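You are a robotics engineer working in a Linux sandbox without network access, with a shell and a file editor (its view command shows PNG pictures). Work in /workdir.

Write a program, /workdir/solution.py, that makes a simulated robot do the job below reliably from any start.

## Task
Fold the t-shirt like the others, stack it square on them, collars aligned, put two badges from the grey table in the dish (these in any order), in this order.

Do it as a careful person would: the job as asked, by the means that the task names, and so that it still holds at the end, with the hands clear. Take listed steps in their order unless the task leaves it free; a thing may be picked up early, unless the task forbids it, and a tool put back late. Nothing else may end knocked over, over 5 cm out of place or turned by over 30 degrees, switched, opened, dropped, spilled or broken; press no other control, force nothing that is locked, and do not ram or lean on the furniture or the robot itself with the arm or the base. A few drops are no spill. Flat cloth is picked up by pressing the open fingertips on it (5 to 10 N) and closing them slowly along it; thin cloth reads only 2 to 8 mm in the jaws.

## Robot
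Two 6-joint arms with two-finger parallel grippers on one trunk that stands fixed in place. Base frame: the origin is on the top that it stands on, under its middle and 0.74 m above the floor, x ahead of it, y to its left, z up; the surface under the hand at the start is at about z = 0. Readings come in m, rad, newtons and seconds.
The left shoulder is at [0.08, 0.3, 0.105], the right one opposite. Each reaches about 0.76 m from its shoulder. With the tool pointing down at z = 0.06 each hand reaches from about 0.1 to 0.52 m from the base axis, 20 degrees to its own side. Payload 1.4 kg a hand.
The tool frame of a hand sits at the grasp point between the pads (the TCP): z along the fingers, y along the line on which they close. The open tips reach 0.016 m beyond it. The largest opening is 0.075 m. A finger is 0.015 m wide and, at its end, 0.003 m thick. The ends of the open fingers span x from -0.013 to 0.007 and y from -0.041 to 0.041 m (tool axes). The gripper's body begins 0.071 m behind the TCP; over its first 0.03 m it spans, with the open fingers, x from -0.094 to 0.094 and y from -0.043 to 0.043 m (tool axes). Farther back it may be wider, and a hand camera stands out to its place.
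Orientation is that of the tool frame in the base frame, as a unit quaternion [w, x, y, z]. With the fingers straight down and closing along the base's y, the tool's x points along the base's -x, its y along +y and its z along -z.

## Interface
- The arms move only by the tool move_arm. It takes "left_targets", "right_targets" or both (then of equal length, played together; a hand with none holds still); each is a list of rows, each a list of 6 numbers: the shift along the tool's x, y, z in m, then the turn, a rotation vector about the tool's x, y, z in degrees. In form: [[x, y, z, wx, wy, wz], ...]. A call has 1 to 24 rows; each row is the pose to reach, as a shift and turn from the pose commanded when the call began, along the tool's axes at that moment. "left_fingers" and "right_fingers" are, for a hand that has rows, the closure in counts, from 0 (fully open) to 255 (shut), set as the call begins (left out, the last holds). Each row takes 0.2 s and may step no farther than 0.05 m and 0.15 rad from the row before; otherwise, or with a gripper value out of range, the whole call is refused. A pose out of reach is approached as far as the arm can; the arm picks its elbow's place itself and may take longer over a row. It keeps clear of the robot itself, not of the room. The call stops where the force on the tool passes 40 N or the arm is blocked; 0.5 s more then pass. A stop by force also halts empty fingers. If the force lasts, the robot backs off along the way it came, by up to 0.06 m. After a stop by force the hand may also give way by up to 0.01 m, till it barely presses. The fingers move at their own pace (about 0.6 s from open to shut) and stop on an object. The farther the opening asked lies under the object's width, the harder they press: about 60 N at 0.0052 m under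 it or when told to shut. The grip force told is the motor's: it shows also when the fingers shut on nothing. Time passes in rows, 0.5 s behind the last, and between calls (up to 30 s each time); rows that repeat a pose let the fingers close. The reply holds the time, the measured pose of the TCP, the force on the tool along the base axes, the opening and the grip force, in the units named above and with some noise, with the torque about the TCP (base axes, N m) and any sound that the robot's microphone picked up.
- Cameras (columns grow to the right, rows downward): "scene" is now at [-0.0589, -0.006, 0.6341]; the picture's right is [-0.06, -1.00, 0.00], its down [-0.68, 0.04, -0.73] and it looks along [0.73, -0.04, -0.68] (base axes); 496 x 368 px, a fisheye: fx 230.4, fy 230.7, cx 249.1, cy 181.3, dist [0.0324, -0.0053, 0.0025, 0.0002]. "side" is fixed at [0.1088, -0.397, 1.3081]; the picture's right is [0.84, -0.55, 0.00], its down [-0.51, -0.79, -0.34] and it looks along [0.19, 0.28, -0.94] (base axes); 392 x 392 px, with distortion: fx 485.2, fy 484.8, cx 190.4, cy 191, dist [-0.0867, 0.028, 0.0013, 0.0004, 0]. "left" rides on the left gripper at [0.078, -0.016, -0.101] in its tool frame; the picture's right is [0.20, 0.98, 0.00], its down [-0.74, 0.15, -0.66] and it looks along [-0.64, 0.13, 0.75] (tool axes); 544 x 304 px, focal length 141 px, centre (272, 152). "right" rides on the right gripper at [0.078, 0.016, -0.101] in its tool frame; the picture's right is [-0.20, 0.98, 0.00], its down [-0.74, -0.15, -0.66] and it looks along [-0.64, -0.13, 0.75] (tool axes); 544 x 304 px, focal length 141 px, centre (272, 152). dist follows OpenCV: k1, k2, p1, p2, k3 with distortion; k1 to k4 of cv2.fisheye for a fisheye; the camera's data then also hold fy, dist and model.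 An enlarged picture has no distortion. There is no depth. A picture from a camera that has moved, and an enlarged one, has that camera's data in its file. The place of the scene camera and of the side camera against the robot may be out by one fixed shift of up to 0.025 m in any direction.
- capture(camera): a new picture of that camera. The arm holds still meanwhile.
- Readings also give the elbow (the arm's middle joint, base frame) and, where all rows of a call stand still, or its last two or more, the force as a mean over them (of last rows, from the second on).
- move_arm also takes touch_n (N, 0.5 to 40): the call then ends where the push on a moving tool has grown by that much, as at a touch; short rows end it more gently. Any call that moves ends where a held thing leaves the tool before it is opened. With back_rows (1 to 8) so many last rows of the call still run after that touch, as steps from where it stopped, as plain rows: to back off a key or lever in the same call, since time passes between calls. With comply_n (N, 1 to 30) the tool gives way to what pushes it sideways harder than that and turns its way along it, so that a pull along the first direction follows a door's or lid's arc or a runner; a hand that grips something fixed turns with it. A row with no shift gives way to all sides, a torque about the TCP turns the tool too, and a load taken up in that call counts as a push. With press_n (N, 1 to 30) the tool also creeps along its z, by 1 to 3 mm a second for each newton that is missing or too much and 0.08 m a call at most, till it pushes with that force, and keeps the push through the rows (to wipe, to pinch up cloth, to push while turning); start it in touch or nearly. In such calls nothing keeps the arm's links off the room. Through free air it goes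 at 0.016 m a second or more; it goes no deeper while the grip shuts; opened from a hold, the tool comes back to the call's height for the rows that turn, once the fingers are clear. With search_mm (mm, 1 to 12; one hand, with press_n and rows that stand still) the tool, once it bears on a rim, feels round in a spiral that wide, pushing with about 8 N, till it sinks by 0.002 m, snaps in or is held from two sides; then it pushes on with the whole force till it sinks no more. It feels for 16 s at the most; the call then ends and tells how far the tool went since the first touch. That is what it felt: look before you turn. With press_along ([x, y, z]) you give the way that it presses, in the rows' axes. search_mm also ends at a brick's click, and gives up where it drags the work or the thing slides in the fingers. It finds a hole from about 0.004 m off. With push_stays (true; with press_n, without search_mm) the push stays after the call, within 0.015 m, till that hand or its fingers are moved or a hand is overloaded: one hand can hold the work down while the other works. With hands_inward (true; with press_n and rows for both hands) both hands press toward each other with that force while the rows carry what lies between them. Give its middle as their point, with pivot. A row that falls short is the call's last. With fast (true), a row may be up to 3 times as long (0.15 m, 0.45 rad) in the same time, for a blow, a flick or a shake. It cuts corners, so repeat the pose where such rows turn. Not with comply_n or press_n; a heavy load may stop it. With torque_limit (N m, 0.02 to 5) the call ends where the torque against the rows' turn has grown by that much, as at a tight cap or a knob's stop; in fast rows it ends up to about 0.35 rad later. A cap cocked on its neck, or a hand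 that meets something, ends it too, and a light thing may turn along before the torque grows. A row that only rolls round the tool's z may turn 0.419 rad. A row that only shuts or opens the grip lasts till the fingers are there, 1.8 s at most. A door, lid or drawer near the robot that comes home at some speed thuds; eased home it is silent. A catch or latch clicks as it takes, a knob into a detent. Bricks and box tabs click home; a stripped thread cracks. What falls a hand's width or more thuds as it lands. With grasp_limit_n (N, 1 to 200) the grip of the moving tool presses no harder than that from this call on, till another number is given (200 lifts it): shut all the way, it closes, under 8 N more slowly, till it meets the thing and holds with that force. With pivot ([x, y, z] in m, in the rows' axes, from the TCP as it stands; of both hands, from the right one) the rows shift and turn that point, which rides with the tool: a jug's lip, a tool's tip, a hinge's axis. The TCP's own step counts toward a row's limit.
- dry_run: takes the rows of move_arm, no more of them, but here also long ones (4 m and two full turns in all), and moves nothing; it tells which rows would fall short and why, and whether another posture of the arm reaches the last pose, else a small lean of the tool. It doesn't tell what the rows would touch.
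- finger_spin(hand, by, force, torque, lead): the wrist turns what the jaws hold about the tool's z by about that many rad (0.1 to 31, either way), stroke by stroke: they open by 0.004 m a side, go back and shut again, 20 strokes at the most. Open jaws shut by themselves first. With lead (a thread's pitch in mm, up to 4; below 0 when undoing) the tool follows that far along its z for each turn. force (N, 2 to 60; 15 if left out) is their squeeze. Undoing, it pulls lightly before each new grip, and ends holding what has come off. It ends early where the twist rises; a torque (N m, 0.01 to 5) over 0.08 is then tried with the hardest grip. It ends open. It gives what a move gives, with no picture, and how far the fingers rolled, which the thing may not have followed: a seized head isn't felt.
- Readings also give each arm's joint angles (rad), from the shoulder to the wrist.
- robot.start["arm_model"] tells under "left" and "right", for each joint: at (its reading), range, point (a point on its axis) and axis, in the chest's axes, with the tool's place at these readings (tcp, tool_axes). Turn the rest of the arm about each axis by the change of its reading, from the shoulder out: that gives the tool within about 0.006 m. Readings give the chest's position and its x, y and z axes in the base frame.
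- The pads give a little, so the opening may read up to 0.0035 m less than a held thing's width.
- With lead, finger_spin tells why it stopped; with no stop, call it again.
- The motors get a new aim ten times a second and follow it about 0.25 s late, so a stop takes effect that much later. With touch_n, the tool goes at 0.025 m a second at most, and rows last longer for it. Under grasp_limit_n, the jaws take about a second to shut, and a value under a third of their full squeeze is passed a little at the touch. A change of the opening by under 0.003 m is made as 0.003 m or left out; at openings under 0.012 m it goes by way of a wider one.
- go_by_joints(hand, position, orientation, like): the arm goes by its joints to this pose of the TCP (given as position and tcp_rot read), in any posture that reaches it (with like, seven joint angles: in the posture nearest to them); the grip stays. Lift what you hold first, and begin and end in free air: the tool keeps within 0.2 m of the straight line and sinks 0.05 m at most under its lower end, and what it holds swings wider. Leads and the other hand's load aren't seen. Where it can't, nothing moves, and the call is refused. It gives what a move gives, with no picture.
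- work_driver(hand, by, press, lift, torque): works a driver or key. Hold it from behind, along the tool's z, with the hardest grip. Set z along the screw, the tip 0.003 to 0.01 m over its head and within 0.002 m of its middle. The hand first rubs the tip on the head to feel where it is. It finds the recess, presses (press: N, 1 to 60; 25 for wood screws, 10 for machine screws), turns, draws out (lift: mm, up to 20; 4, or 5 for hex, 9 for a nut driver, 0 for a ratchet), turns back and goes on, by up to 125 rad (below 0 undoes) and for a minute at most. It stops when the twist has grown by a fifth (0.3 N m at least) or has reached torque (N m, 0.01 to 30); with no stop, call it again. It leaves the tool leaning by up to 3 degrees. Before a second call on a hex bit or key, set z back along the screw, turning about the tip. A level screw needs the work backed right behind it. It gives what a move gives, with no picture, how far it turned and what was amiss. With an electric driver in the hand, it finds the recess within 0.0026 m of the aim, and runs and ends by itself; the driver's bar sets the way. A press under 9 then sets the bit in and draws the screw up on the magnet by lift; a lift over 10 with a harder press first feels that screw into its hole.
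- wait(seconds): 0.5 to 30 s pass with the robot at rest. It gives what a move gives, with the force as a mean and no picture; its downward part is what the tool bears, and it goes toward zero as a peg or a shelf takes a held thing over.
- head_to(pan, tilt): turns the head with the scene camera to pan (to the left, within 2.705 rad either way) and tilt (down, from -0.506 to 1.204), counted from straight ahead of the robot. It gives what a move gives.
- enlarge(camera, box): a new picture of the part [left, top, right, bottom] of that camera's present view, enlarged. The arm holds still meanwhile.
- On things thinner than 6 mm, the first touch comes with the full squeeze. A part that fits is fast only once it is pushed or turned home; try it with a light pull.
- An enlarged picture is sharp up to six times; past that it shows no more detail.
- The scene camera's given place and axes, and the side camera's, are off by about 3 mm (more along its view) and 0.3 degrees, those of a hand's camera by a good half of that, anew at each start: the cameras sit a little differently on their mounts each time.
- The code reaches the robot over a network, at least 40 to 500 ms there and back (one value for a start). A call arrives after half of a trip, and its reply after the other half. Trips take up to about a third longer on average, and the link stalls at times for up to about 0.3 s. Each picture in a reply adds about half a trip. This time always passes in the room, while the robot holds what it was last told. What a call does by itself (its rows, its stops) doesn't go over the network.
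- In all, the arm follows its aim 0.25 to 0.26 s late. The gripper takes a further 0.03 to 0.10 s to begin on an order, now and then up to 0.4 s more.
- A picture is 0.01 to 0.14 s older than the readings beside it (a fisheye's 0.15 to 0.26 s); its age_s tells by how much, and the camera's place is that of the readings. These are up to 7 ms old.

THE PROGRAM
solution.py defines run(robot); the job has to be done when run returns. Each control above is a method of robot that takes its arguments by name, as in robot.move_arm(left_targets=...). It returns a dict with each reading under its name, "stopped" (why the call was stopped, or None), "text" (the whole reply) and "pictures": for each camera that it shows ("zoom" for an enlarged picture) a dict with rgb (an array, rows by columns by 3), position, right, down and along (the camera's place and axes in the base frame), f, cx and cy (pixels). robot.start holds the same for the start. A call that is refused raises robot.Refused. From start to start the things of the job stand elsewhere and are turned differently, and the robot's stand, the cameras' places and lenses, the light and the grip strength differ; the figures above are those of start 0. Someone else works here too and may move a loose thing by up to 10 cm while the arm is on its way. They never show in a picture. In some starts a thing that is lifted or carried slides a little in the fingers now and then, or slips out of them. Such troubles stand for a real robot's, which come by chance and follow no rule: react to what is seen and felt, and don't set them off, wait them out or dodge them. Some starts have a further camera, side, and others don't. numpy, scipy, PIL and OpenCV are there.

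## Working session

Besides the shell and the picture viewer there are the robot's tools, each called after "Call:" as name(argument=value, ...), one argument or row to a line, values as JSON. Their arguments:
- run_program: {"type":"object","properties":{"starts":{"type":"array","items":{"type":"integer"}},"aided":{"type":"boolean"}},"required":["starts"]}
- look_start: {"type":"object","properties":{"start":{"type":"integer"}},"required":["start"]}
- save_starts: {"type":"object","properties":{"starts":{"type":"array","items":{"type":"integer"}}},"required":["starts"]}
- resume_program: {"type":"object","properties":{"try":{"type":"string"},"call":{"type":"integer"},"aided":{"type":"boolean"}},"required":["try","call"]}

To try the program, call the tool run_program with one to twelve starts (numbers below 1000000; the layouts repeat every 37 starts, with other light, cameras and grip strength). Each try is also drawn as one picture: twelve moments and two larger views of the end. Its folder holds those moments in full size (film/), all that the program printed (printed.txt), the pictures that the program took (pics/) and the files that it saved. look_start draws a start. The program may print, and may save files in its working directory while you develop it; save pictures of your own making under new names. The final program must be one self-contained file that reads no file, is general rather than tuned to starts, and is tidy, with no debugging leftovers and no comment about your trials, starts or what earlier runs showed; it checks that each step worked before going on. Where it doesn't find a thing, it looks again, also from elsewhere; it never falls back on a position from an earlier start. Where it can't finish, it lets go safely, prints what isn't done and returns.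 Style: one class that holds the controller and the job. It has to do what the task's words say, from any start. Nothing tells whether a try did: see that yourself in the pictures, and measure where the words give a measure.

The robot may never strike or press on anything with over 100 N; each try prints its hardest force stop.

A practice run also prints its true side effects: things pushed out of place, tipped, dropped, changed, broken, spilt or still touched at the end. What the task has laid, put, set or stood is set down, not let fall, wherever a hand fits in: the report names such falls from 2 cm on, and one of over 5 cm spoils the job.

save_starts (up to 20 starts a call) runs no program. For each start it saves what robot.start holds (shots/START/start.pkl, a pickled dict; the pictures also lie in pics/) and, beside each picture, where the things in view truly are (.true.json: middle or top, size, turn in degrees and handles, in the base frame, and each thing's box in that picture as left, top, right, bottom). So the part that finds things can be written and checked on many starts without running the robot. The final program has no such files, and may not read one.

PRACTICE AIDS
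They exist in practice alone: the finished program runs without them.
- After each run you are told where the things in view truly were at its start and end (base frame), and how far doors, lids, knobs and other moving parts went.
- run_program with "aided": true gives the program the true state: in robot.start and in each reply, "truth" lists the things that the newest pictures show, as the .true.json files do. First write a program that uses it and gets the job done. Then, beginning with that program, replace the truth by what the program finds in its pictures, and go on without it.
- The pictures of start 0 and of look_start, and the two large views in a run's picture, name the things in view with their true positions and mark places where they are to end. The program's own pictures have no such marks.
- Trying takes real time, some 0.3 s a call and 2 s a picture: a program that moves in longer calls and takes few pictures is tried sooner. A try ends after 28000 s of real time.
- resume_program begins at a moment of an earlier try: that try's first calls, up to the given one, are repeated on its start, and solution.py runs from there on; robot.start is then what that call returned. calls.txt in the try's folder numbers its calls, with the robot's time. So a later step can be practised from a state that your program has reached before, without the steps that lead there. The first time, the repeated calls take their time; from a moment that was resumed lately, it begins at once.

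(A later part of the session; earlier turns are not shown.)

```bash
cd /workdir; cat src/a_head.py src/b_motion.py
```

```text
"""Fold a t-shirt, stack it on the pile of folded ones and put two badges in the dish.

All planning is done in a frame in which the pile lies on the robot's left; where it lies on
the right, readings, pictures and commands are mirrored on their way in and out.
"""
import contextlib
import itertools

import cv2
import numpy as np
from scipy import ndimage, optimize
from scipy.spatial.transform import Rotation

HANDS = ("left", "right")
OTHER = {"left": "right", "right": "left"}
SIDE = {"left": 1.0, "right": -1.0}
X, Y, Z = np.eye(3)
DOWN = np.diag([-1.0, 1.0, -1.0])

# The arms: joint ranges without the fixed joint, and the fingers' widest opening.
JOINT_LOW = np.array([-2.5, -1.536, 0.035, -1.536, 0.035, -2.059])
JOINT_HIGH = np.array([2.5, 2.059, 3.054, 1.536, 3.107, 2.059])
FULL_OPENING = 0.075
# Balls (x, y, z in the tool's axes, radius) round the half-open fingers, the camera, the gripper and the wrist.
HAND_BULK = np.array([[0, 0.02, 0, 0.015], [0, -0.02, 0, 0.015], [0, 0.022, -0.04, 0.02], [0, -0.022, -0.04, 0.02],
                      [0.078, 0, -0.101, 0.03], [-0.05, 0, -0.09, 0.044], [-0.044, 0, -0.1665, 0.04],
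                      [-0.044, 0, -0.24, 0.085]])
ROW_TIME = 0.2

# Pictures are redrawn as maps of the table on this grid of x (rows) and y (columns).
CELL = 0.002
MAP_X = np.arange(0.70, -0.12, -CELL)
MAP_Y = np.arange(0.85, -0.85, -CELL)
GRID = np.stack(np.meshgrid(MAP_X, MAP_Y, indexing="ij"), -1)
HEAD_TILT = 0.85
PLATE_HOLES = (0.06, 0.229)    # middle of the four bolt holes at the inner end of an arm's foot plate

# Length, width and height of the rigid things.
TABLE_LENGTH = 1.195
PILE = (0.206, 0.173, 0.062)
DISH = (0.13, 0.11, 0.03)
BADGE = (0.054, 0.034, 0.016)

# Where the hands wait (radius, azimuth, height, pitch), to leave other parts of the table in view.
FRONT, ASIDE, ACROSS = (0.28, 0.12, 0.18, 0.2), (0.28, 0.9, 0.18, 0.2), (0.48, -1.0, 0.17, 0.7)
BEHIND = (0.28, 1.5, 0.18, 0.2)
WORK_WIDTH = 0.58               # of the strip of table that unfolding the shirt takes
PILE_MARGIN = 0.011             # by how much the pile's bulk passes the outline that it shows
PACKAGE_HEIGHT = 0.018          # of the folded shirt
TIPS = 0.024                    # height of the TCP when the open fingertips are about to touch

# The flat shirt's outline: from the hem's middle toward the collar, and across.
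HALF_SHIRT = np.array([[0, 0.157], [0.235, 0.157], [0.238, 0.19], [0.322, 0.25], [0.42, 0.046]])
SHIRT = np.r_[HALF_SHIRT, [[0.408, 0]], HALF_SHIRT[::-1] * [1, -1]]
HEM_SPAN = 0.28                 # between the hands when they hold the hem taut

# The pile is slid in strokes that are planned over a lattice of poses (x, y, yaw).
STROKE_STEP = 0.02
LATTICE_SHAPE, LATTICE_ORIGIN, LATTICE_PITCH = (34, 47, 48), (-0.04, -0.08, 0.0), (0.02, 0.02, np.pi / 24)
LATTICE = np.indices(LATTICE_SHAPE).reshape(3, -1).T * LATTICE_PITCH + LATTICE_ORIGIN
#CONSTANTS


def unit(vector):
    vector = np.asarray(vector, float)
    return vector / max(np.linalg.norm(vector), 1e-9)


def wrap(angle):
    return (angle + np.pi) % (2 * np.pi) - np.pi


def about(axis, angle):
    """Rotation matrix (or matrices) about an axis."""
    cross, angle = np.cross(np.eye(3), unit(axis)), np.asarray(angle)[..., None, None]
    return np.eye(3) + np.sin(angle) * cross + (1 - np.cos(angle)) * (cross @ cross)


def heading(angle):
    return np.array([np.cos(angle), np.sin(angle), 0.0])


def bearing(vector):
    return np.arctan2(vector[1], vector[0])


def at_height(point, z):
    return np.array([point[0], point[1], z], float)


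def distance(a, b):
    """Distance between two points, seen from above."""
    return float(np.hypot(a[0] - b[0], a[1] - b[1]))


def compose(pose, step):
    """Poses (x, y, yaw) reached by steps that are told in the poses' own frames."""
    cos, sin = np.cos(pose[..., 2]), np.sin(pose[..., 2])
    return np.stack([pose[..., 0] + cos * step[..., 0] - sin * step[..., 1],
                     pose[..., 1] + sin * step[..., 0] + cos * step[..., 1], pose[..., 2] + step[..., 2]], -1)


def lattice_cells(poses):
    return (poses - LATTICE_ORIGIN) / LATTICE_PITCH


def lattice_index(poses):
    """Which of the lattice's poses lie nearest."""
    nearest = np.moveaxis(np.round(lattice_cells(poses)).astype(int), -1, 0)
    return np.ravel_multi_index(nearest, LATTICE_SHAPE, mode=("clip", "clip", "wrap"))


def bulk(point, rotation):
    """The middles of the balls round a hand."""
    return point[..., None, :] + HAND_BULK[:, :3] @ np.swapaxes(rotation, -1, -2)


def project(picture, points):
    """Pixel coordinates of points in a pinhole or fisheye picture."""
    rays = np.asarray(points, float) - picture["position"]
    x, y, z = (rays @ picture[axis] for axis in ("right", "down", "along"))
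    if picture.get("model") == "fisheye":
        radius = np.maximum(np.hypot(x, y), 1e-9)
        angle = np.arctan2(radius, z)
        scale = angle * np.polyval([*picture["dist"][3::-1], 1.0], angle ** 2) / radius
    else:
        scale = 1 / np.maximum(z, 1e-3)
    return np.stack([x * scale * picture["f"] + picture["cx"],
                     y * scale * picture.get("fy", picture["f"]) + picture["cy"]], -1)


def sample(picture, points):
    """The picture's colours at a grid of points; black where it does not show them."""
    pixels = project(picture, points).astype(np.float32) - 0.5
    return cv2.remap(picture["rgb"], pixels[..., 0], pixels[..., 1], cv2.INTER_LINEAR).astype(np.float32)


def level(z):
    """The map's grid as points at this height."""
    return np.dstack([GRID, np.full(GRID.shape[:2], z)])


def cells(points):
    """Map coordinates (column, row) of points."""
    points = np.asarray(points, float)
    return np.stack([MAP_Y[0] - points[..., 1], MAP_X[0] - points[..., 0]], -1) / CELL


def filled(points):
    """Map mask of the convex hull of points."""
    mask = np.zeros(GRID.shape[:2], np.uint8)
    cv2.fillConvexPoly(mask, cv2.convexHull(np.round(cells(points)).astype(np.int32)), 1)
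    return mask > 0


def disc(radius):
    size = 2 * int(round(radius / CELL)) + 1
    return cv2.getStructuringElement(cv2.MORPH_ELLIPSE, (size, size))


def morph(mask, operation, radius):
    return cv2.morphologyEx(mask.astype(np.uint8), operation, disc(radius)) > 0


def blobs(mask):
    """The connected parts of a mask, largest first."""
    count, labels, stats, _ = cv2.connectedComponentsWithStats(mask.astype(np.uint8))
    return [labels == 1 + k for k in np.argsort(-stats[1:, cv2.CC_STAT_AREA])[:min(count - 1, 12)]]


def rectangle(centre, yaw, length, width):
    """Corners of a level rectangle whose length lies along the yaw."""
    along, across = heading(yaw) * length / 2, heading(yaw + np.pi / 2) * width / 2
    return at_height(centre, 0) + np.array([along + across, along - across, -along - across, across - along])


def colours(picture, points):
    """Masks of cloth, its print, red and blue at a grid of points, judged against the table's grey."""
    rgb = sample(picture, points)
    plain = (rgb.min(-1) > 0.7 * rgb.max(-1)) & (rgb.min(-1) > 45)
    grey = np.median(rgb[plain], axis=0) if plain.sum() > 100 else np.full(3, 120.0)
    red, green, blue = np.moveaxis((rgb + 4) / (grey + 4), -1, 0)
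    cloth = (blue < 0.6 * green) & (green > 0.2)
    hue = green / red / (np.median((green / red)[cloth]) if cloth.any() else 1)
    inner = morph(morph(cloth, cv2.MORPH_CLOSE, 0.006), cv2.MORPH_ERODE, 0.006)
    lit = red > 0.6 * (np.median(red[cloth]) if cloth.any() else 1)
    stripes, letters = inner & lit & (hue < 0.89), inner & (hue > 1.1) & (blue < 0.85 * green)
    return {"cloth": cloth, "stripes": stripes, "letters": letters, "print": stripes | letters,
            "red": (red > 1.22 * green) & (red > 1.22 * blue) & (blue > 0.75 * green) & (red > 0.5),
            "blue": (blue > 1.4 * red) & (blue > 1.15 * green) & (blue > 0.2)}


def united(views):
    return {name: np.any([view[name] for view in views], axis=0) for name in views[0]}


def solid(mask, radius):
    """The mask with its specks taken out and its cracks and holes filled."""
    return morph(ndimage.binary_fill_holes(morph(mask, cv2.MORPH_CLOSE, radius)), cv2.MORPH_OPEN, 0.004)


def signed_depth(mask):
    """How far each cell lies inside the mask; negative outside it."""
    inside = mask.astype(np.uint8)
    return CELL * (cv2.distanceTransform(inside, cv2.DIST_L2, 5) - cv2.distanceTransform(1 - inside, cv2.DIST_L2, 5))


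def area(mask):
    return mask.sum() * CELL ** 2


def seen_on_table(camera, points):
    """Where raised points appear on a map of the table."""
    return camera + (points - camera) * camera[2] / (camera[2] - points[..., 2:])


def box_shadow(camera, pose, size, margin=0.0):
    """Map mask of what a box at (x, y, yaw) covers, seen from the camera."""
    corners = rectangle(pose, pose[2], size[0] + 2 * margin, size[1] + 2 * margin)
    return filled(np.r_[corners, seen_on_table(camera, corners + size[2] * Z)])


def fit_box(mask, camera, size, seeds):
    """The (x, y, yaw) at which a box's outline follows the mask's best, and the share that does."""
    depth = signed_depth(mask)
    shares = np.linspace(0.14, 0.86, 10)[:, None]
    rounding = 0.009 * (size[2] > DISH[2])

    def misfit(pose):
        corners = rectangle(pose, pose[2], *size[:2])
        outline = []
        for start, end in zip(corners, np.roll(corners, -1, 0)):
            middle = (start + end) / 2
            faces_camera = (camera - middle) @ (middle - at_height(pose, 0)) > 0
            edge = start + (end - start) * shares
            outline.append(seen_on_table(camera, edge + (rounding if faces_camera else size[2] - rounding) * Z))
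        return ndimage.map_coordinates(depth, cells(np.concatenate(outline)).T[::-1], order=1, mode="nearest")

    fits = [optimize.least_squares(misfit, seed, loss="cauchy", f_scale=0.005, x_scale=[1, 1, 10], max_nfev=25)
            for seed in seeds]
    best = min(fits, key=lambda fit: fit.cost)
    return best.x, float(np.mean(np.abs(best.fun) < 0.004 + 0.02 * size[0]))


def edge_strength(rgb, ignored):
    """For each row of a strip of the map, how strongly a straight edge runs across most of it."""
    smooth = np.log(cv2.blur(rgb, (9, 3)) + 10)
    steps = np.where(ignored[2:-2, :, None], np.nan, smooth[4:] - smooth[:-4])
    steps[:, 0] = 0
    tint = steps[..., 2] - steps[..., 0]
    return np.pad(np.abs(np.nanmedian(steps.mean(-1), axis=1)) + 3 * np.abs(np.nanmedian(tint, axis=1)), 2)


def seeds_at(camera, spot, size):
    """First guesses at the pose of a box whose middle shows at this spot of the map."""
    middle = camera[:2] + (spot - camera[:2]) * (1 - size[2] / 2 / camera[2])
    return [np.r_[middle, yaw] for yaw in np.arange(4) * np.pi / 4]


def in_frame(pose, points):
    """Points of the table, told in the frame of a pose (x, y, yaw)."""
    return (np.asarray(points)[..., :2] - pose[:2]) @ about(Z, pose[2])[:2, :2]


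def on_table(pose, points):
    """Points that are told in the frame of a pose (x, y, yaw), on the table."""
    return np.asarray(points, float) @ about(Z, -pose[2])[:2, :2] + pose[:2]


def box_distance(pose, size, points):
    """How far points lie outside a box at a pose (x, y, yaw), seen from above; negative within it."""
    beside = np.abs(in_frame(pose, points)) - np.divide(size[:2], 2)
    return np.linalg.norm(np.maximum(beside, 0), axis=-1) + np.minimum(beside.max(-1), 0)


def shirt_shape(pose):
    """Map mask of a flat shirt."""
    mask = np.zeros(GRID.shape[:2], np.uint8)
    return cv2.fillPoly(mask, [np.round(cells(on_table(pose, SHIRT))).astype(np.int32)], 1) > 0


def fold_line(along):
    """How far from the shirt's middle its sides are folded: less toward the hem, which is to lie hidden."""
    return np.interp(along, [0.0, 0.3], [0.072, 0.085])


def centre_line(mask, far):
    """Pose (hem's middle, yaw to the collar) of a shirt whose collar lies far, from its sides and its collar.

    The more of the collar hangs over the table's far edge, the more the sides count.
    """
    points = GRID[mask]
    hem = np.percentile(points[:, 0], 2)
    lower, upper = (points[np.argsort(np.abs(points[:, 0] - hem - along))[:5000]].mean(0) for along in (0.07, 0.17))
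    hidden = np.clip((hem + 0.41 - far) / 0.04, 0.1, 1.0)
    doubt = 60 * (hidden * (MAP_Y - upper[1] - 2.3 * (upper[1] - lower[1]))) ** 2
    tops = ndimage.gaussian_filter1d(np.where(mask, GRID[..., 0], 0).max(0), 1.5)
    half = round(HALF_SHIRT[-1, 1] / CELL)
    ends = (np.roll(tops, half) + np.roll(tops, -half)) / 2
    column = np.argmax(ends - 0.5 * ndimage.uniform_filter1d(tops, half) - (tops < tops.max() - 0.05) - doubt)
    collar = np.array([ends[column] if ends[column] < far - 0.005 else max(ends[column], hem + 0.405), MAP_Y[column]])
    yaw = bearing(collar - (lower + upper) / 2)
    return np.r_[collar - HALF_SHIRT[-1, 0] * heading(yaw)[:2], yaw]


def find_hem(mask, held):
    """Pose (middle, yaw into the cloth) and length of a straight edge like the hem; None if none shows.

    The edge along which the cloth was just held is passed over.
    """
    hull = cv2.convexHull(np.float32(GRID[mask]))
    least, hem = 0.27, None
    for tolerance in 0.008, 0.014, 0.022:
        corners = cv2.approxPolyDP(hull, tolerance, True)[:, 0].astype(float)
        for start, end in zip(corners, np.roll(corners, -1, 0)):
            length = distance(start, end)
            flaw = max(3 * (length - 2 * HALF_SHIRT[0, 1]), 1.5 * (2 * HALF_SHIRT[0, 1] - length)) + (length < 0.19)
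            pose = np.r_[(start + end) / 2, bearing(end - start) + np.pi / 2]
            if flaw < least and not (held and all(abs(in_frame(pose, spot)[0]) < 0.06 for spot in held)):
                depth, across = np.moveaxis(in_frame(pose, GRID), -1, 0)
                beyond = np.abs(across) - length / 2
                flaw += np.mean(~mask[(depth > 0.008) & (depth < 0.025) & (beyond < -0.02)])
                flaw += 2 * np.mean(~mask[(depth > 0.02) & (depth < 0.22) & (beyond < -0.025)])
                flaw += np.mean(mask[(depth > 0) & (depth < 0.12) & (beyond > 0.02) & (beyond < 0.06)])
                if flaw < least:
                    least, hem = flaw, (pose, length)
    return hem


def print_pose(masks, within):
    """Pose of the shirt's print: the middle of its letters, and the yaw from these to its stripes."""
    stripes, letters = (morph(morph(masks[name] & within, cv2.MORPH_CLOSE, 0.006), cv2.MORPH_OPEN, 0.004)
                        for name in ("stripes", "letters"))
    if area(stripes) < 0.0006 or area(letters) < 0.001:
        raise RuntimeError("the shirt's print does not show")
    middle = GRID[letters].mean(0)
    return np.r_[middle, bearing(GRID[stripes].mean(0) - middle)]


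def relative(pose, other):
    """Another pose, told in the frame of a pose."""
    return np.r_[in_frame(pose, other), wrap(other[2] - pose[2])]


def corner_near(points, spot, outward, radius=0.08):
    """Of the points round a spot, or else of the nearest, the one that lies farthest in a direction."""
< truncated lines 347-387 >
....mirror > 0 else OTHER[hand]

    def flip(self):
        return np.diag([1.0, self.mirror, 1.0])

    def position(self, hand):
        return self.flip() @ self.state[self.real(hand) + "_position"]

    def rotation(self, hand):
        w, x, y, z = self.state[self.real(hand) + "_tcp_rot"]
        return self.flip() @ Rotation.from_quat([x, y, z, w]).as_matrix() @ self.flip()

    def pose(self, hand):
        return self.position(hand), self.rotation(hand)

    def gap(self, hand):
        return self.state[self.real(hand) + "_finger_gap"]

    @staticmethod
    def base(hand):
        return np.array([0.06, 0.3 * SIDE[hand], 0.0])

    def azimuth(self, hand, point):
        return bearing(point - self.base(hand))

    def polar(self, hand, radius, azimuth, z):
        return self.base(hand) + radius * heading(azimuth) + z * Z

    def joints(self, hand, point, rotation):
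        """Joint angles for tool poses, and how far they stay from the arm's limits."""
        wrist = point - rotation @ [0.044, 0.0, 0.1665] - self.base(hand)
        radius = np.hypot(wrist[..., 0], wrist[..., 1])
        azimuth = np.arctan2(wrist[..., 1], wrist[..., 0])
        local = about(Z, -azimuth) @ rotation
        pitch = np.arctan2(local[..., 0, 2], -local[..., 2, 2])
        out = radius - 0.02 - 0.0738 * np.sin(pitch)
        up = wrist[..., 2] - 0.105 + 0.0738 * np.cos(pitch)
        upper, fore = 0.264, 0.2523
        cosine = (out ** 2 + up ** 2 - upper ** 2 - fore ** 2) / (2 * upper * fore)
        bend = np.arccos(np.clip(cosine, -1, 1))
        shoulder = np.arctan2(out, up) - np.arctan2(fore * np.sin(bend), upper + fore * np.cos(bend))
        elbow = bend + 0.2403
        axis = local[..., 0, :] * np.cos(pitch)[..., None] + local[..., 2, :] * np.sin(pitch)[..., None]
        angles = np.stack([azimuth, shoulder, elbow, np.pi - pitch - shoulder - elbow,
                           np.pi / 2 + np.arcsin(np.clip(local[..., 1, 2], -1, 1)),
                           np.arctan2(axis[..., 1], -axis[..., 0])], -1)
        margin = np.minimum(angles - JOINT_LOW, JOINT_HIGH - angles).min(-1)
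        least_bend = np.interp(point[..., 2], [0.2, 0.4], [0.3, 0.55])
        margin = np.minimum(margin, np.where(cosine < 1, bend - least_bend, -cosine))
        return angles, np.minimum(margin, 5 * (radius - 0.05))

    def off_base(self, hand, point, rotation):
        """Whether the wrist and the camera stay clear of the arm's own base."""
        radii = np.linalg.norm((bulk(point, rotation) - self.base(hand))[..., :2], axis=-1)
        return (radii[..., 6] > 0.162) & (radii[..., 4] > 0.1)

    def wall_gap(self, hand, point, rotation):
        """How far the hand, its camera and the elbow stay from a wall behind the table's left end."""
        if hand == "right" or self.table_left is None:
            return 1.0
        azimuth, shoulder = np.moveaxis(self.joints(hand, point, rotation)[0], -1, 0)[:2]
        elbow = self.base(hand)[1] + (0.02 + 0.264 * np.sin(shoulder)) * np.sin(azimuth)
        parts = bulk(point, rotation)[..., 1] + HAND_BULK[:, 3]
        return self.table_left + 0.008 - np.maximum(parts.max(-1), elbow + 0.06)

    def touches_pile(self, point, rotation):
        balls = bulk(point, rotation)
        beside = np.maximum([box_distance(self.pile, PILE, balls) - PILE_MARGIN, balls[:, 2] - PILE[2]], 0)
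        return np.any(np.hypot(*beside) < HAND_BULK[:, 3])

    def reachable(self, hand, point, rotation):
        """The pose, rolled and then tilted in the arm's plane by as little as brings it within reach."""
        point = np.array(point, float)
        roll = self.joints(hand, point, rotation)[0][5]
        rotation = rotation @ about(Z, np.clip(roll, -1.97, 1.97) - roll)
        tilts = np.arange(-0.8, 2.0, 0.02)
        choices = about(heading(self.azimuth(hand, point) - np.pi / 2), tilts) @ rotation
        margin = self.joints(hand, point, choices)[1]
        return point, choices[np.argmin(np.where(margin > 0.06, np.abs(tilts), 10 - margin))]

    def aimed(self, hand, point, pitch=0.0, lean=0.0, roll=0.0):
        """A pose told by the tool's angles against the arm's plane."""
        point = np.array(point, float)
        wrist = Rotation.from_euler("YXZ", [-pitch, lean, roll]).as_matrix()
        return self.reachable(hand, point, about(Z, self.azimuth(hand, point)) @ wrist @ DOWN)

    def wrist_angles(self, hand, point, rotation):
        local = about(Z, -self.azimuth(hand, point)) @ rotation @ DOWN
        return Rotation.from_matrix(local).as_euler("YXZ") * [-1, 1, 1]

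    def gripping(self, hand, point, closing, along=-Z, camera=None):
        """A pose told by the fingers' direction and the line on which they close."""
        point, along = np.array(point, float), unit(along)
        closing = unit(closing - along * (closing @ along))
        choices = [np.c_[np.cross(way, along), way, along] for way in (closing, -closing)]
        if camera is None:
            camera = self.base(hand) - at_height(point, 0)
        return self.reachable(hand, point, max(choices, key=lambda rotation: rotation[:, 0] @ camera))

    # ---------------------------------------------------------------- motion

    def rows(self, paths, speed):
        """Paths of poses, one for each moving hand, cut into rows that are played together."""
        most_turn = 0.28 if speed > 0.24 else 0.135
        rows = {hand: [self.pose(hand)] for hand in paths}

        def turn(start, end):
            return Rotation.from_matrix(end[1] @ start[1].T).as_rotvec()

        def between(start, end, share):
            rotation = Rotation.from_rotvec(turn(start, end) * share).as_matrix() @ start[1]
            return start[0] + (end[0] - start[0]) * share, rotation

        def shares(starts, ends):
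            count = max(max(np.linalg.norm(ends[hand][0] - starts[hand][0]) / (speed * ROW_TIME),
                            np.linalg.norm(turn(starts[hand], ends[hand])) / most_turn) for hand in paths)
            count = max(1, int(np.ceil(count - 0.03)))
            return np.arange(1, count + 1) / count

        for goals in zip(*paths.values()):
            starts = {hand: rows[hand][-1] for hand in paths}
            goals = {hand: self.reachable(hand, *goal) for hand, goal in zip(paths, goals)}
            for share in shares(starts, goals):
                last = {hand: rows[hand][-1] for hand in paths}
                step = {hand: self.reachable(hand, *between(starts[hand], goals[hand], share)) for hand in paths}
                for part in shares(last, step):
                    for hand in paths:
                        rows[hand].append(between(last[hand], step[hand], part))
        return {hand: poses[1:] for hand, poses in rows.items()}

    def targets(self, start, poses):
        """Poses as the shifts and turns that the robot takes, counted from a starting pose."""
        origin, axes = start
        signs = np.array([1, self.mirror, 1, self.mirror, 1, self.mirror])
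        targets, last = [], np.zeros(3)
        for point, rotation in poses:
            turn = Rotation.from_matrix(axes.T @ rotation).as_rotvec(degrees=True)
            last = min(turn, turn - 360 * unit(turn), key=lambda choice: np.linalg.norm(choice - last))
            targets.append((signs * np.r_[axes.T @ (point - origin), last]).tolist())
        return targets

    def fingers(self, hands, opening):
        if opening is None:
            return {}
        return {self.real(hand) + "_fingers": int(255 * (1 - opening / FULL_OPENING)) for hand in hands}

    def move(self, paths, speed=0.2, opening=None, skips=3, **options):
        """Play the paths and check that the hands got there. A few rows that fall short are skipped."""
        rows = self.rows(paths, speed)
        for hand in paths:
            if min(self.wall_gap(hand, *pose) for pose in rows[hand]) < min(self.wall_gap(hand, *self.pose(hand)), 0) - 0.005:
                raise RuntimeError("the arm would come too near the wall")
        starts, count = {hand: self.pose(hand) for hand in paths}, len(rows[next(iter(paths))])
        for first in range(0, count, 24):
            targets = {self.real(hand) + "_targets": self.targets(starts[hand], rows[hand][first:first + 24]) for hand in paths}
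            stopped = self.call("move_arm", **targets, **options, **self.fingers(paths, opening), fast=speed > 0.24)["stopped"]
            if stopped:
                self.note('stop', *[self.info(hand) for hand in paths])
                raise RuntimeError(f"the arm stopped: {stopped}")
            starts = {hand: rows[hand][first:first + 24][-1] for hand in paths}
            lags = [max(self.lag(hand, *rows[hand][row]) for hand in paths) for row in range(first, min(first + 24, count))]
            if lags[-1] > 0.03:
                self.note('short', skips, np.argmin(lags), len(lags), *[self.info(hand) for hand in paths], [l for l in self.state['text'].split(chr(10)) if 'short' in l])
                rest = {hand: rows[hand][first + np.argmin(lags) + 1:] for hand in paths}
                if not skips or not all(rest.values()):
                    raise RuntimeError("the arm fell short")
                self.move(rest, speed, opening, skips - 1, **options)
                return

    def lag(self, hand, point, rotation):
        return max(np.linalg.norm(self.position(hand) - point), 0.06 * np.linalg.norm(self.rotation(hand) - rotation))

    def stay(self, hands, count, opening=None, **options):
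        """Rows that stand still, for the fingers to move or the tool to press."""
        options.update({self.real(hand) + "_targets": [[0.0] * 6] * count for hand in hands})
        return self.call("move_arm", **options, **self.fingers(hands, opening))

    def feasible(self, paths):
        """Whether the arms can follow these paths within their limits, off the wall and well clear of each other."""
        inward = 0.006 * (len(paths) - 1) * Y
        return (all(self.joints(hand, *pose)[1] > 0.03 and self.wall_gap(hand, *pose) > 0
                    for hand in paths for pose in paths[hand])
                and self.clear({hand: [(point - SIDE[hand] * inward, rotation) for point, rotation in path]
                                for hand, path in paths.items()}))

    def clear(self, paths):
        """Whether the arms can follow these paths without meeting the robot itself."""
        rows = {self.real(hand) + "_targets": self.targets(self.pose(hand), paths[hand]) for hand in paths}
        return "fall short" not in self.call("dry_run", **rows)["text"]

    def route(self, hand, goal, start=None, height=0.13):
        """A way to a pose: up to a safe height, round the arm's base, and down."""
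        start = start or self.pose(hand)
        ends = [np.r_[distance(point, self.base(hand)), self.azimuth(hand, point), max(point[2], height),
                      self.wrist_angles(hand, point, rotation)] for point, rotation in (start, goal)]
        path = [self.reachable(hand, at_height(start[0], ends[0][2]), start[1])]
        for share in (0.25, 0.5, 0.75):
            radius, azimuth, z, *angles = ends[0] + (ends[1] - ends[0]) * share
            pose = self.aimed(hand, self.polar(hand, max(radius, 0.24), azimuth, z), *angles)
            path.append(self.shifted(hand, min(self.wall_gap(hand, *pose) - 0.015, 0) * Y, pose))
        return path + [self.reachable(hand, at_height(goal[0], ends[1][2]), goal[1]), goal]

    def travel(self, goals, speed=0.4, opening=None, height=0.13):
        """Take the hands to their goals: together, or one by one where they would meet."""
        paths = {hand: self.route(hand, goal, height=height) for hand, goal in goals.items()}
        if len(paths) == 1 or self.clear(paths):
            self.move(paths, speed, opening)
        else:
            for hand in sorted(paths, key=lambda hand: not self.clear({hand: paths[hand]})):
                self.move({hand: paths[hand]}, speed, opening)

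    def shifted(self, hand, shift, pose=None):
        point, rotation = pose or self.pose(hand)
        return self.reachable(hand, point + shift, rotation)

    def lower(self, hand, pose):
        """Bring a hand down to a pose, stopping at a touch; whether it got there."""
        for rise, options in (0.045, {"speed": 0.15}), *[(0.0, {"speed": 0.04, "touch_n": 14})] * 2:
            try:
                self.move({hand: [self.shifted(hand, rise * Z, pose)]}, **options)
            except RuntimeError:
                self.note('touched', self.info(hand))
            if self.position(hand)[2] < pose[0][2] + 0.008:
                return True
        return False

    def waiting(self, hand, stance):
        radius, azimuth, z, pitch = stance
        return self.aimed(hand, self.polar(hand, radius, azimuth * SIDE[hand], z), pitch)

    def park(self, left=FRONT, right=ASIDE):
        """Both hands to their waiting places."""
        goals = {hand: self.waiting(hand, stance) for hand, stance in zip(HANDS, (left, right))}
        goals = {hand: goal for hand, goal in goals.items() if np.linalg.norm(self.position(hand) - goal[0]) > 0.03}
        if goals:
            self.travel(goals)

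    def unlock(self, hand):
        """Bring an arm whose elbow has snapped through back to its usual posture."""
        if self.state[self.real(hand) + "_joint angles"][3] < 0.35:
            point, rotation = self.waiting(hand, FRONT)
            x, y, z, w = Rotation.from_matrix(self.flip() @ rotation @ self.flip()).as_quat().tolist()
            self.call("go_by_joints", hand=self.real(hand), position=(self.flip() @ point).tolist(),
                      orientation=[w, x, y, z], like=[0.0, 0.0, 0.0, 1.57, 1.34, 1.57, 0.0])

    def placed(self, picture, shift):
        """The picture with its camera corrected and mirrored into the planning frame."""
        axes = {axis: self.flip() @ picture[axis] for axis in ("right", "down", "along")}
        return {**picture, **axes, "position": self.flip() @ (picture["position"] + shift)}

    def scene(self):
        """The head camera's whole view."""
        self.overview = self.call("capture", camera="scene")["pictures"]["scene"]
        return self.placed(self.overview, self.camera_shift)

    def close_up(self, points):
        """An enlarged picture of the part of the head camera's view that holds these points."""
        pixels = project(self.placed(self.overview, self.camera_shift), points)
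        size = np.array(self.overview["rgb"].shape[1::-1])
        box = np.r_[np.clip(pixels.min(0), 0, size - 8), np.clip(pixels.max(0), 8, size)]
        reply = self.call("enlarge", camera="scene", box=[int(edge) for edge in box])
        return self.placed(reply["pictures"]["zoom"], self.camera_shift)

    def hand_view(self, hand):
        name = self.real(hand)
        return self.placed(self.call("capture", camera=name)["pictures"][name], 0.0)
```

```bash
cd /workdir; cat src/e_pile.py src/h_fold.py
```

```text
    # ---------------------------------------------------------------- the pile

    @staticmethod
    def strokes():
        """The arcs along which the fingertips steer the pile, in the pile's own frame.

        Each gives the pile's poses on the way, the fingers' (x, y, direction of push) from a step earlier on, and
        whether the fingers are shut. Spread, they steer surely; shut, they push straight where the wrist cannot
        turn them square to the pile.
        """
        courses, contacts, shut = [], [], []
        for side, bend in itertools.product(range(4), (None, 0, 1, -1, 2, -2, 3.2, -3.2, 4.5, -4.5, 6, -6)):
            shut.append(int(bend is None))
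            normal, depth, bend = side * np.pi / 2, PILE[side % 2] / 2 + PILE_MARGIN, bend or 0
            turns = bend * STROKE_STEP * np.arange(17)
            way = np.r_[0, np.cumsum(STROKE_STEP * np.exp(1j * (normal + (turns[1:] + turns[:-1]) / 2)))]
            course = np.c_[way.real, way.imag, turns]
            touch = compose(np.array([0, 0, normal]), np.array([-depth, -0.007 * bend, 0]))
            contacts.append(np.r_[[compose(touch, -0.024 * X)], compose(course, touch)])
            courses.append(course[1:])
        return np.array(courses), np.array(contacts), np.array(shut)

    def pushing(self, places, shut):
        """The left hand's poses for pushing at places (x, y, direction), the fingers' straight edges ahead.

        Also tells how awkward each is: infinitely where it cannot be done.
        """
        leans, tilts = np.reshape(np.meshgrid([0.22, 0.1, 0.0, -0.1, -0.2], [0.0, 0.15, 0.3, 0.45]), (2, -1))
        x, y, normal = np.moveaxis(places[..., None, :], -1, 0)
        azimuth = np.arctan2(y - self.base("left")[1], x - self.base("left")[0])
        roll = wrap(normal + np.pi - azimuth)
        twist = np.asarray(shut)[..., None] * (np.clip(roll, -1.8, 1.8) - roll)
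        rotations = (about(Z, azimuth) @ about(Y, -tilts) @ about(Z, roll) @ about(Y, leans) @ about(Z, twist) @ DOWN)
        points = np.stack(np.broadcast_arrays(x, y, TIPS + 0.008 + 0.04 * np.abs(rotations[..., 2, 1]) * (twist == 0)), -1)
        margin = np.minimum(*(self.joints("left", points + lift * Z, rotations)[1] for lift in (0, 0.05)))
        able = (margin > 0.08) & self.off_base("left", points, rotations) & (self.wall_gap("left", points, rotations) > 0.002)
        slant = 0.1 + 0.15 * np.abs(twist) - rotations[..., 0, 2] * np.cos(normal) - rotations[..., 1, 2] * np.sin(normal)
        strain = np.where(able & (slant < 0.55), 5 * slant ** 2 + 3 * tilts ** 2, np.inf)
        best = (*np.indices(strain.shape[:-1]), np.argmin(strain, axis=-1))
        return points[best], rotations[best], strain[best]

    def stroke_costs(self, piles, blocked, strain):
        """For poses of the pile: where each stroke takes it, and at what cost. The hand's strain is told by a function."""
        courses, contacts, shut = self.strokes()
        after, places = (compose(piles[:, None, None], ways) for ways in (courses, contacts))
        lengths = STROKE_STEP * np.arange(after.shape[2])
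        stuck = blocked[lattice_index(after)] & (lengths > 0) | (shut[:, None] * lengths > 0.09)
        costs = 1 + lengths + 0.3 * shut[:, None] + np.maximum.accumulate(strain(places, shut[:, None]), axis=-1)[..., 2:]
        return after, np.where(np.logical_or.accumulate(stuck, axis=-1), np.inf, costs)

    def plan_pushes(self, goal, slack, keep_off):
        """Over the lattice of the pile's poses: which are blocked, and how many strokes each is from the goal.

        As a stroke ends a little off its aim, each pose is given the mean of its neighbours.
        """
        def meets(mask, points):
            spots = [cells(compose(LATTICE, np.r_[point, 0])).T[::-1] for point in points]
            return np.any([ndimage.map_coordinates(mask, spot, order=0, mode="nearest") for spot in spots], axis=0)

        taken = keep_off | (GRID[..., 1] > self.table_left) | (GRID[..., 0] < 0.0)
        taken |= (GRID[..., 0] < 0.11) & (GRID[..., 1] < 0.41)
        rim = np.array(list(itertools.product((-1, 0, 1), repeat=2))) * (np.array(PILE[:2]) / 2 + PILE_MARGIN)
        blocked = meets(taken, rim) | (LATTICE[:, 0] > self.table_far - 0.085) | (LATTICE[:, 1] < 0.05)
        strain = np.concatenate([self.pushing(places[:, None], [0, 1])[2] for places in np.array_split(LATTICE, 80)])
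        strain[meets(keep_off, [[0, 0.04], [0, -0.04]])] = np.inf
        free, steps = np.nonzero(~blocked)[0], [0, 1, 2, 4, 6, 8, 11, 15]
        parts = [self.stroke_costs(LATTICE[part], blocked, lambda places, shut: strain[lattice_index(places), shut])
                 for part in np.array_split(free, 40)]
        ends = np.concatenate([lattice_index(after[:, :, steps]) for after, _ in parts])
        costs = np.concatenate([np.float32(cost[:, :, steps]) for _, cost in parts])
        miss = self.miss(LATTICE, goal, slack)
        values = resting = np.where(miss < 1, 0.6 * miss ** 2, 20).astype(np.float32)
        for _ in range(14):
            means = ndimage.gaussian_filter(values.reshape(LATTICE_SHAPE), 0.55, mode=("nearest", "nearest", "wrap"))
            values = resting.copy()
            values[free] = np.minimum(resting[free], (costs + means.ravel()[ends]).min((1, 2)))
        return blocked, means

    @staticmethod
    def miss(pile, goal, slack):
        """How far the pile is from a pose, counted in slacks (x, y, yaw)."""
        error = pile - goal
        error[..., 2] = wrap(error[..., 2])
        return np.linalg.norm(error / slack, axis=-1)

    def push_pile(self, blocked, values):
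        """Make the best stroke that the arm can."""
        _, contacts, shut = self.strokes()
        (after,), (costs,) = self.stroke_costs(self.pile[None], blocked, lambda *touch: self.pushing(*touch)[2])
        costs += ndimage.map_coordinates(values, np.moveaxis(lattice_cells(after), -1, 0), order=1, mode="grid-wrap")
        for stroke in np.argsort(costs.min(1))[:12]:
            step = np.argmin(costs[stroke])
            way = compose(self.pile, contacts[stroke, np.r_[0, np.unique(np.linspace(1, step + 2, 7).astype(int))]])
            start, *path = zip(*self.pushing(way, shut[stroke])[:2])
            above = self.shifted("left", 0.07 * Z, start)
            if costs[stroke, step] < 20 and self.feasible({"left": self.route("left", above) + [start] + path}):
                break
            self.note('banned', stroke, costs[stroke, step], self.state['text'][-150:])
        else:
            raise RuntimeError("no way was found to slide the pile")
        self.note('push', stroke, step, relative(self.pile, after[stroke, step]), costs[stroke, step], [p[1][2, :2].round(2).tolist() for p in (start, path[-1])])
        self.travel({"left": above}, opening=0.006 if shut[stroke] else FULL_OPENING)
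        if not self.lower("left", start):
            self.move({"left": [above]})
            raise RuntimeError("the fingers came down on the pile")
        self.move({"left": path}, speed=0.1)
        self.pile = after[stroke, step]
        back = self.shifted("left", -0.018 * heading(way[-1, 2]), path[-1])
        self.move({"left": [back, self.shifted("left", 0.08 * Z, back)]})

    def shift_pile(self, goal, slack, keep_off):
        """Bring the pile to within the slack of a pose and not into a mask, looking after each stroke."""
        plan = None
        for _ in range(14):
            pile = self.look_at_pile()
            if self.miss(pile, goal, slack) < 1:
                return
            if self.pile_home is None:
                self.pile_home = pile
            plan = plan or self.plan_pushes(goal, slack, keep_off)
            self.push_pile(*plan)
        raise RuntimeError("the pile did not get to its place")

    # ---------------------------------------------------------------- folding

    def swing(self, hand, pose, spot, goal, twist, lean):
        """The grip at a spot of the shirt's side, and the arc that turns it over to a goal."""
        side = SIDE[hand]
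        spot, goal = on_table(pose, np.array([spot, goal]) * [1, side])
        hold = np.r_[spot, pose[2] - side * twist + np.pi / 2]
        point, rotation = self.table_grip(hand, hold, 0.0, hold[2] - np.pi / 2 - self.azimuth(hand, hold))
        shift, rise = at_height(goal - spot, 0.006), 0.012 + 0.3 * distance(spot, goal)
        return [self.reachable(hand, point + shift * (1 - np.cos(angle)) / 2 + rise * np.sin(angle) * Z,
                               about(heading(pose[2]), side * lean * angle / np.pi) @ rotation)
                for angle in np.linspace(0, np.pi, 7)]

    def turn_over(self, hand, pose, local, station):
        """Pinch the shirt's side at a station along it, or a little farther out, and turn it over the fold line.

        A sleeve keeps its distance from the hem's corner, so as not to drag that along.
        """
        corner = local[np.argmax(local @ [-1.5, 1])]
        for farther, twist, lean in itertools.product((0.0, 0.02, 0.04), (0.0, 0.45), (0.4, 0.1)):
            along = station + farther
            spot = np.array([along, np.max(local[np.abs(local[:, 0] - along) < 0.006, 1], initial=0.1) - 0.011])
            across = min(2 * fold_line(along) + 0.008 - spot[1], spot[1] - 0.05)
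            if along > 0.24:
                along = min(along, corner[0] + np.sqrt(max(distance(spot, corner) ** 2 - (across - corner[1]) ** 2, 0.04)))
            with contextlib.suppress(RuntimeError):
                arc = self.swing(hand, pose, spot, [along, across], twist, lean)
                if self.feasible({hand: self.route(hand, arc[0], height=0.12) + arc[1:]}):
                    self.note('turn', hand, spot, along, across, farther, twist, lean)
                    break
                self.note('no turn', farther, twist, lean, self.state['text'][-170:])
        else:
            raise RuntimeError("the hand cannot reach the shirt's side")
        self.pinch({hand: arc[0]}, opening=0.036)
        self.move({hand: arc[1:]}, speed=0.15)
        self.release([hand], back=0.025)

    def fold_sides(self, pose):
        """Turn the sleeves and the hem's corners of the flat shirt over, and then whatever still stands out."""
        sleeve, hem, waist = (0.26, 0.45), (-0.05, 0.09), (0.09, 0.26)
        cloth = None
        for ((low, high), leeway), hand in itertools.product(
                ((sleeve, 0.012), (hem, 0.012), (sleeve, 0.035), (hem, 0.035), (waist, 0.033)), HANDS[::-1]):
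            if cloth is None:
                cloth = in_frame(pose, GRID[self.look_at_shirt()["cloth"]])
                self.note('profile', [np.percentile(cloth[np.abs(cloth[:, 0] - u) < 0.01, 1], [1, 99]).round(3).tolist() for u in (0.05, 0.12, 0.2, 0.28, 0.36) if np.any(np.abs(cloth[:, 0] - u) < 0.01)], self.shirt(), self.calls)
            local = cloth * [1, SIDE[hand]]
            beyond = local[(local[:, 1] > fold_line(local[:, 0]) + leeway) & (local[:, 0] > low) & (local[:, 0] < high)]
            if len(beyond) > 40:
                station = (beyond[np.argmax(beyond @ [0.4, 1]), 0] - 0.004 if low > 0.2 else
                           beyond[:, 0].mean() if low > 0 else beyond[:, 0].min() + 0.035)
                self.turn_over(hand, pose, local, station)
                cloth = None

    def look_at_strip(self):
        """Pose (middle, yaw), length and width of the shirt with its sides folded."""
        middle, yaw, length, width = self.measure_folded(self.look_at_shirt(0.008)["cloth"])
        self.note('strip', middle, yaw, length, width, self.calls)
        if length < 0.3 or width > 0.235:
            raise RuntimeError("the shirt does not lie as a strip")
        return np.r_[middle[:2], yaw], length, width

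    def pull_strip(self):
        """Draw the strip toward the robot by its hem, if its shoulders hang over the table's edge."""
        strip, length, _ = self.look_at_strip()
        hem = on_table(strip, [0.012 - length / 2, 0])
        way = min(hem[0] + 0.425 - self.table_far, hem[0] - 0.095)
        if way > 0.02:
            self.pinch({"right": self.table_grip("right", np.r_[hem, strip[2]], 0.5)})
            self.move({"right": [self.shifted("right", 0.008 * Z - way * heading(strip[2]))]}, speed=0.1)
            self.release(["right"])

    def fold_in_half(self):
        """Lift the shoulders of the folded strip and lay them over its hem."""
        strip, length, width = self.look_at_strip()
        middle, yaw, along = at_height(strip, 0), strip[2], heading(strip[2])
        edge = middle + min(length / 2 - 0.018, (self.table_far - 0.018 - middle[0]) / along[0]) * along
        span = min(width, 0.19) - 0.035
        self.pinch(self.corner_grips(edge + (TIPS + 0.002) * Z, yaw, span, (0.7, 0.7)))
        span += 0.008
        self.carry_cloth([self.corner_grips(edge + z * Z, yaw, span, (0.6, 0.6), forward)
                          for z, forward in ((0.12, 0.3), (0.25, 0.7))])
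        lying = in_frame(strip, GRID[self.see_shirt(0.008)["cloth"]])
        hem = np.percentile(lying[:, 0], 0.5)
        aside = np.mean(np.percentile(lying[lying[:, 0] < hem + 0.07, 1], [2, 98]))
        self.note('hem', hem, aside)
        end = at_height(on_table(strip, [hem + length - 0.436, aside]), 0)
        self.carry_cloth([self.corner_grips(end + ahead * along + z * Z, yaw, span, (lean, lean), forward)
                          for ahead, z, lean, forward in ((0.17, 0.2, 0.5, 0.9), (0.07, 0.125, 0.45, 1.0), (0.0, 0.06, 0.4, 1.0))])
        self.release(back=0.03)

    def look_at_package(self):
        """Pose, length and width of the folded shirt and the pose of its print, if it is folded like the others."""
        view = self.look_at_shirt(0.012)
        middle, yaw, length, width = self.measure_folded(view["cloth"])
        pose, mark = np.r_[middle[:2], yaw], print_pose(view, view["cloth"])
        local = in_frame(pose, GRID[view["cloth"]])
        stations = np.arange(0.045 - length / 2, length / 2 - 0.01, 0.01)
        sides = np.array([np.abs(np.percentile(local[np.abs(local[:, 0] - along) < 0.006, 1], [0, 100])) for along in stations])
        bulge = np.max(sides.max(0) - np.median(sides, axis=0))
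        fill, (ahead, aside, skew) = area(view["cloth"]) / length / width, relative(pose, mark)
        self.note('package', pose, length, width, 'fill', fill, 'bulge', bulge, 'letters', ahead + length / 2, aside, skew, area(view["stripes"]), area(view["letters"]), self.shirt(), self.calls)
        if not (0.19 < length < 0.26 and 0.15 < width < 0.22 and fill > 0.85 and abs(aside) < 0.03 and bulge < 0.03):
            raise RuntimeError("the shirt is not folded neatly")
        return pose, length, width, mark

    def stack(self):
        """Lift the folded shirt by the corners of its fold and draw it onto the pile."""
        pose, length, width, mark = self.look_at_package()
        yaw, inset, span, leans = pose[2], 0.018, width - 0.036, (0.2, 0.7)
        edge = at_height(pose, 0) + (length / 2 - inset) * heading(yaw)
        self.pinch(self.corner_grips(edge + (TIPS + 0.002) * Z, yaw, span, leans), opening=0.05)
        span += 0.008
        self.carry_cloth([self.corner_grips(edge - back * heading(yaw) + z * Z, yaw, span, leans, forward)
                          for back, z, forward in ((0.01, 0.1, 0.1), (0.06, 0.19, 0.3), (0.12, 0.3, 0.5))])
        self.keep('hang', self.close_up([[0.3, y, z] for y in (-0.2, 0.35) for z in (0, 0.4)]))

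        def over_pile(ahead, z, forward):
            spot = at_height(self.pile, PILE[2] + z) + ahead * heading(self.pile[2])
            return self.corner_grips(spot, self.pile[2], span, leans, forward)

        near, far = -PILE[0] / 2 - PILE_MARGIN, length / 2 - inset - 0.016
        self.carry_cloth([over_pile(near - 0.015, 0.24, 0.5), over_pile(near - 0.015, 0.19, 0.4)])
        self.keep('hang', self.close_up([[0.3, y, z] for y in (0.0, 0.45) for z in (0, 0.35)]))
        self.stacked = True
        self.carry_cloth([over_pile(near + 0.06, 0.155, 0.3), over_pile(near + 0.14, 0.095, 0.1),
                          over_pile(far, TIPS + 0.008, 0.0)], speed=0.12)
        self.note('laid', self.info('left'), self.info('right'))
        self.release(back=0.02)
        self.check_stack(relative(mark, pose))

    def check_stack(self, middle):
        """See that the shirt, whose middle lies so against its print, is square on the pile, with nothing hanging down."""
        self.park()
        picture = self.keep('stack', self.close_up(rectangle(self.pile, 0, 0.4, 0.4) + 0.05 * Z))
        size = (*PILE[:2], PILE[2] + PACKAGE_HEIGHT)
        bounds = box_shadow(picture["position"], self.pile, size, PILE_MARGIN + 0.02)
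        stray = solid(colours(picture, level(0))["cloth"], 0.004) & ~bounds & (GRID[..., 0] < self.table_far + 0.08)
        mark = print_pose(colours(picture, level(size[2])), filled(rectangle(self.pile, 0, 0.3, 0.3)))
        self.pile_by_print = relative(mark, self.pile)
        offset = relative(self.pile, compose(mark, middle))
        self.note('stacked', area(stray), offset, self.pile, self.slabs(), self.shirt(), [t['centre'] for t in self.true('yellow t-shirt')])
        if area(stray) > 0.002 or np.any(np.abs(offset) > [0.04, 0.04, 0.3]):
            raise RuntimeError("the shirt does not lie square on the pile")

    def unstack(self):
        """Take the shirt off the pile again."""
        self.park()
        try:
            self.see_shirt(0.004)
        except RuntimeError:
            self.cloth_middle = self.pile[:2]
            self.pinch({"left": self.aimed("left", at_height(self.pile, PILE[2] + TIPS + 0.008))})
            self.move({"left": [self.aimed("left", at_height(self.pile, 0.42), 0.7)]})
            self.let_go()
        else:
            self.draw_out(GRID[self.see_shirt(0.004)["cloth"]])
        self.stacked, self.pile_by_print = False, None

    # ---------------------------------------------------------------- the job

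    def make_room(self):
        """Slide the pile aside if the spread shirt would reach it."""
        pile = self.look_at_pile()
        spread = morph(shirt_shape(np.array([self.hem_line() - 0.02, self.middle, 0.0])), cv2.MORPH_DILATE, 0.025)
        if area(spread & filled(rectangle(pile, pile[2], *np.add(PILE[:2], 2 * PILE_MARGIN)))) > 0.001:
            goal = np.array([0.28, min(self.middle + 0.335, self.table_left - 0.19), 0.0])
            self.shift_pile(goal, [0.035, 0.022, 0.25], np.zeros_like(spread))

    def fetch_pile(self):
        """Slide the pile to where both hands reach over it."""
        package = self.look_at_shirt(0.012)["cloth"]
        goal = np.array([0.39, np.clip(GRID[package][:, 1].max() + 0.14, 0.24, 0.3), -0.08])
        self.shift_pile(goal, [0.028, 0.045, 0.3], morph(package, cv2.MORPH_DILATE, 0.015))

    def return_pile(self):
        if self.pile_home is not None:
            self.shift_pile(self.pile_home, [0.025, 0.025, 0.25], np.zeros(GRID.shape[:2], bool))

    def attempt(self, step, *arguments, tries=3):
        """Carry out a step; after a failure let go and begin it again."""
        for remaining in reversed(range(tries)):
            try:
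                return step(*arguments)
            except RuntimeError as error:
                print(f"{step.__name__}: {error}")
                self.note('FAIL', step.__name__, error)
                self.let_go()
                if not remaining:
                    raise

    def fold_and_stack(self):
        if self.stacked:
            self.attempt(self.unstack)
        self.attempt(self.make_room)
        self.attempt(self.clear_table)
        pose = self.unfold()
        self.note('unfolded', self.calls)
        self.attempt(self.fold_sides, pose)
        self.attempt(self.pull_strip)
        self.attempt(self.fold_in_half, tries=2)
        self.look_at_package()
        self.attempt(self.fetch_pile)
        self.note('stacking', self.calls)
        self.attempt(self.stack, tries=2)

    def work(self):
        """Do the job, and tell what is left undone."""
        try:
            self.attempt(self.survey)
        except RuntimeError:
            print("Nothing is done: the table and the pile were not found.")
            return
        for step, undone in ((self.fold_and_stack, "the shirt is not folded and stacked"),
                             (self.return_pile, "the pile is not back in its place"),
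                             (self.return_dish, "the dish is not back in its place"),
                             (self.put_badges, "the two badges are not in the dish"),
                             (self.park, "the hands are not back at rest")):
            try:
                self.attempt(step, tries=self.tries if step == self.fold_and_stack else 3)
            except RuntimeError:
                print(f"Not done: {undone}.")
```

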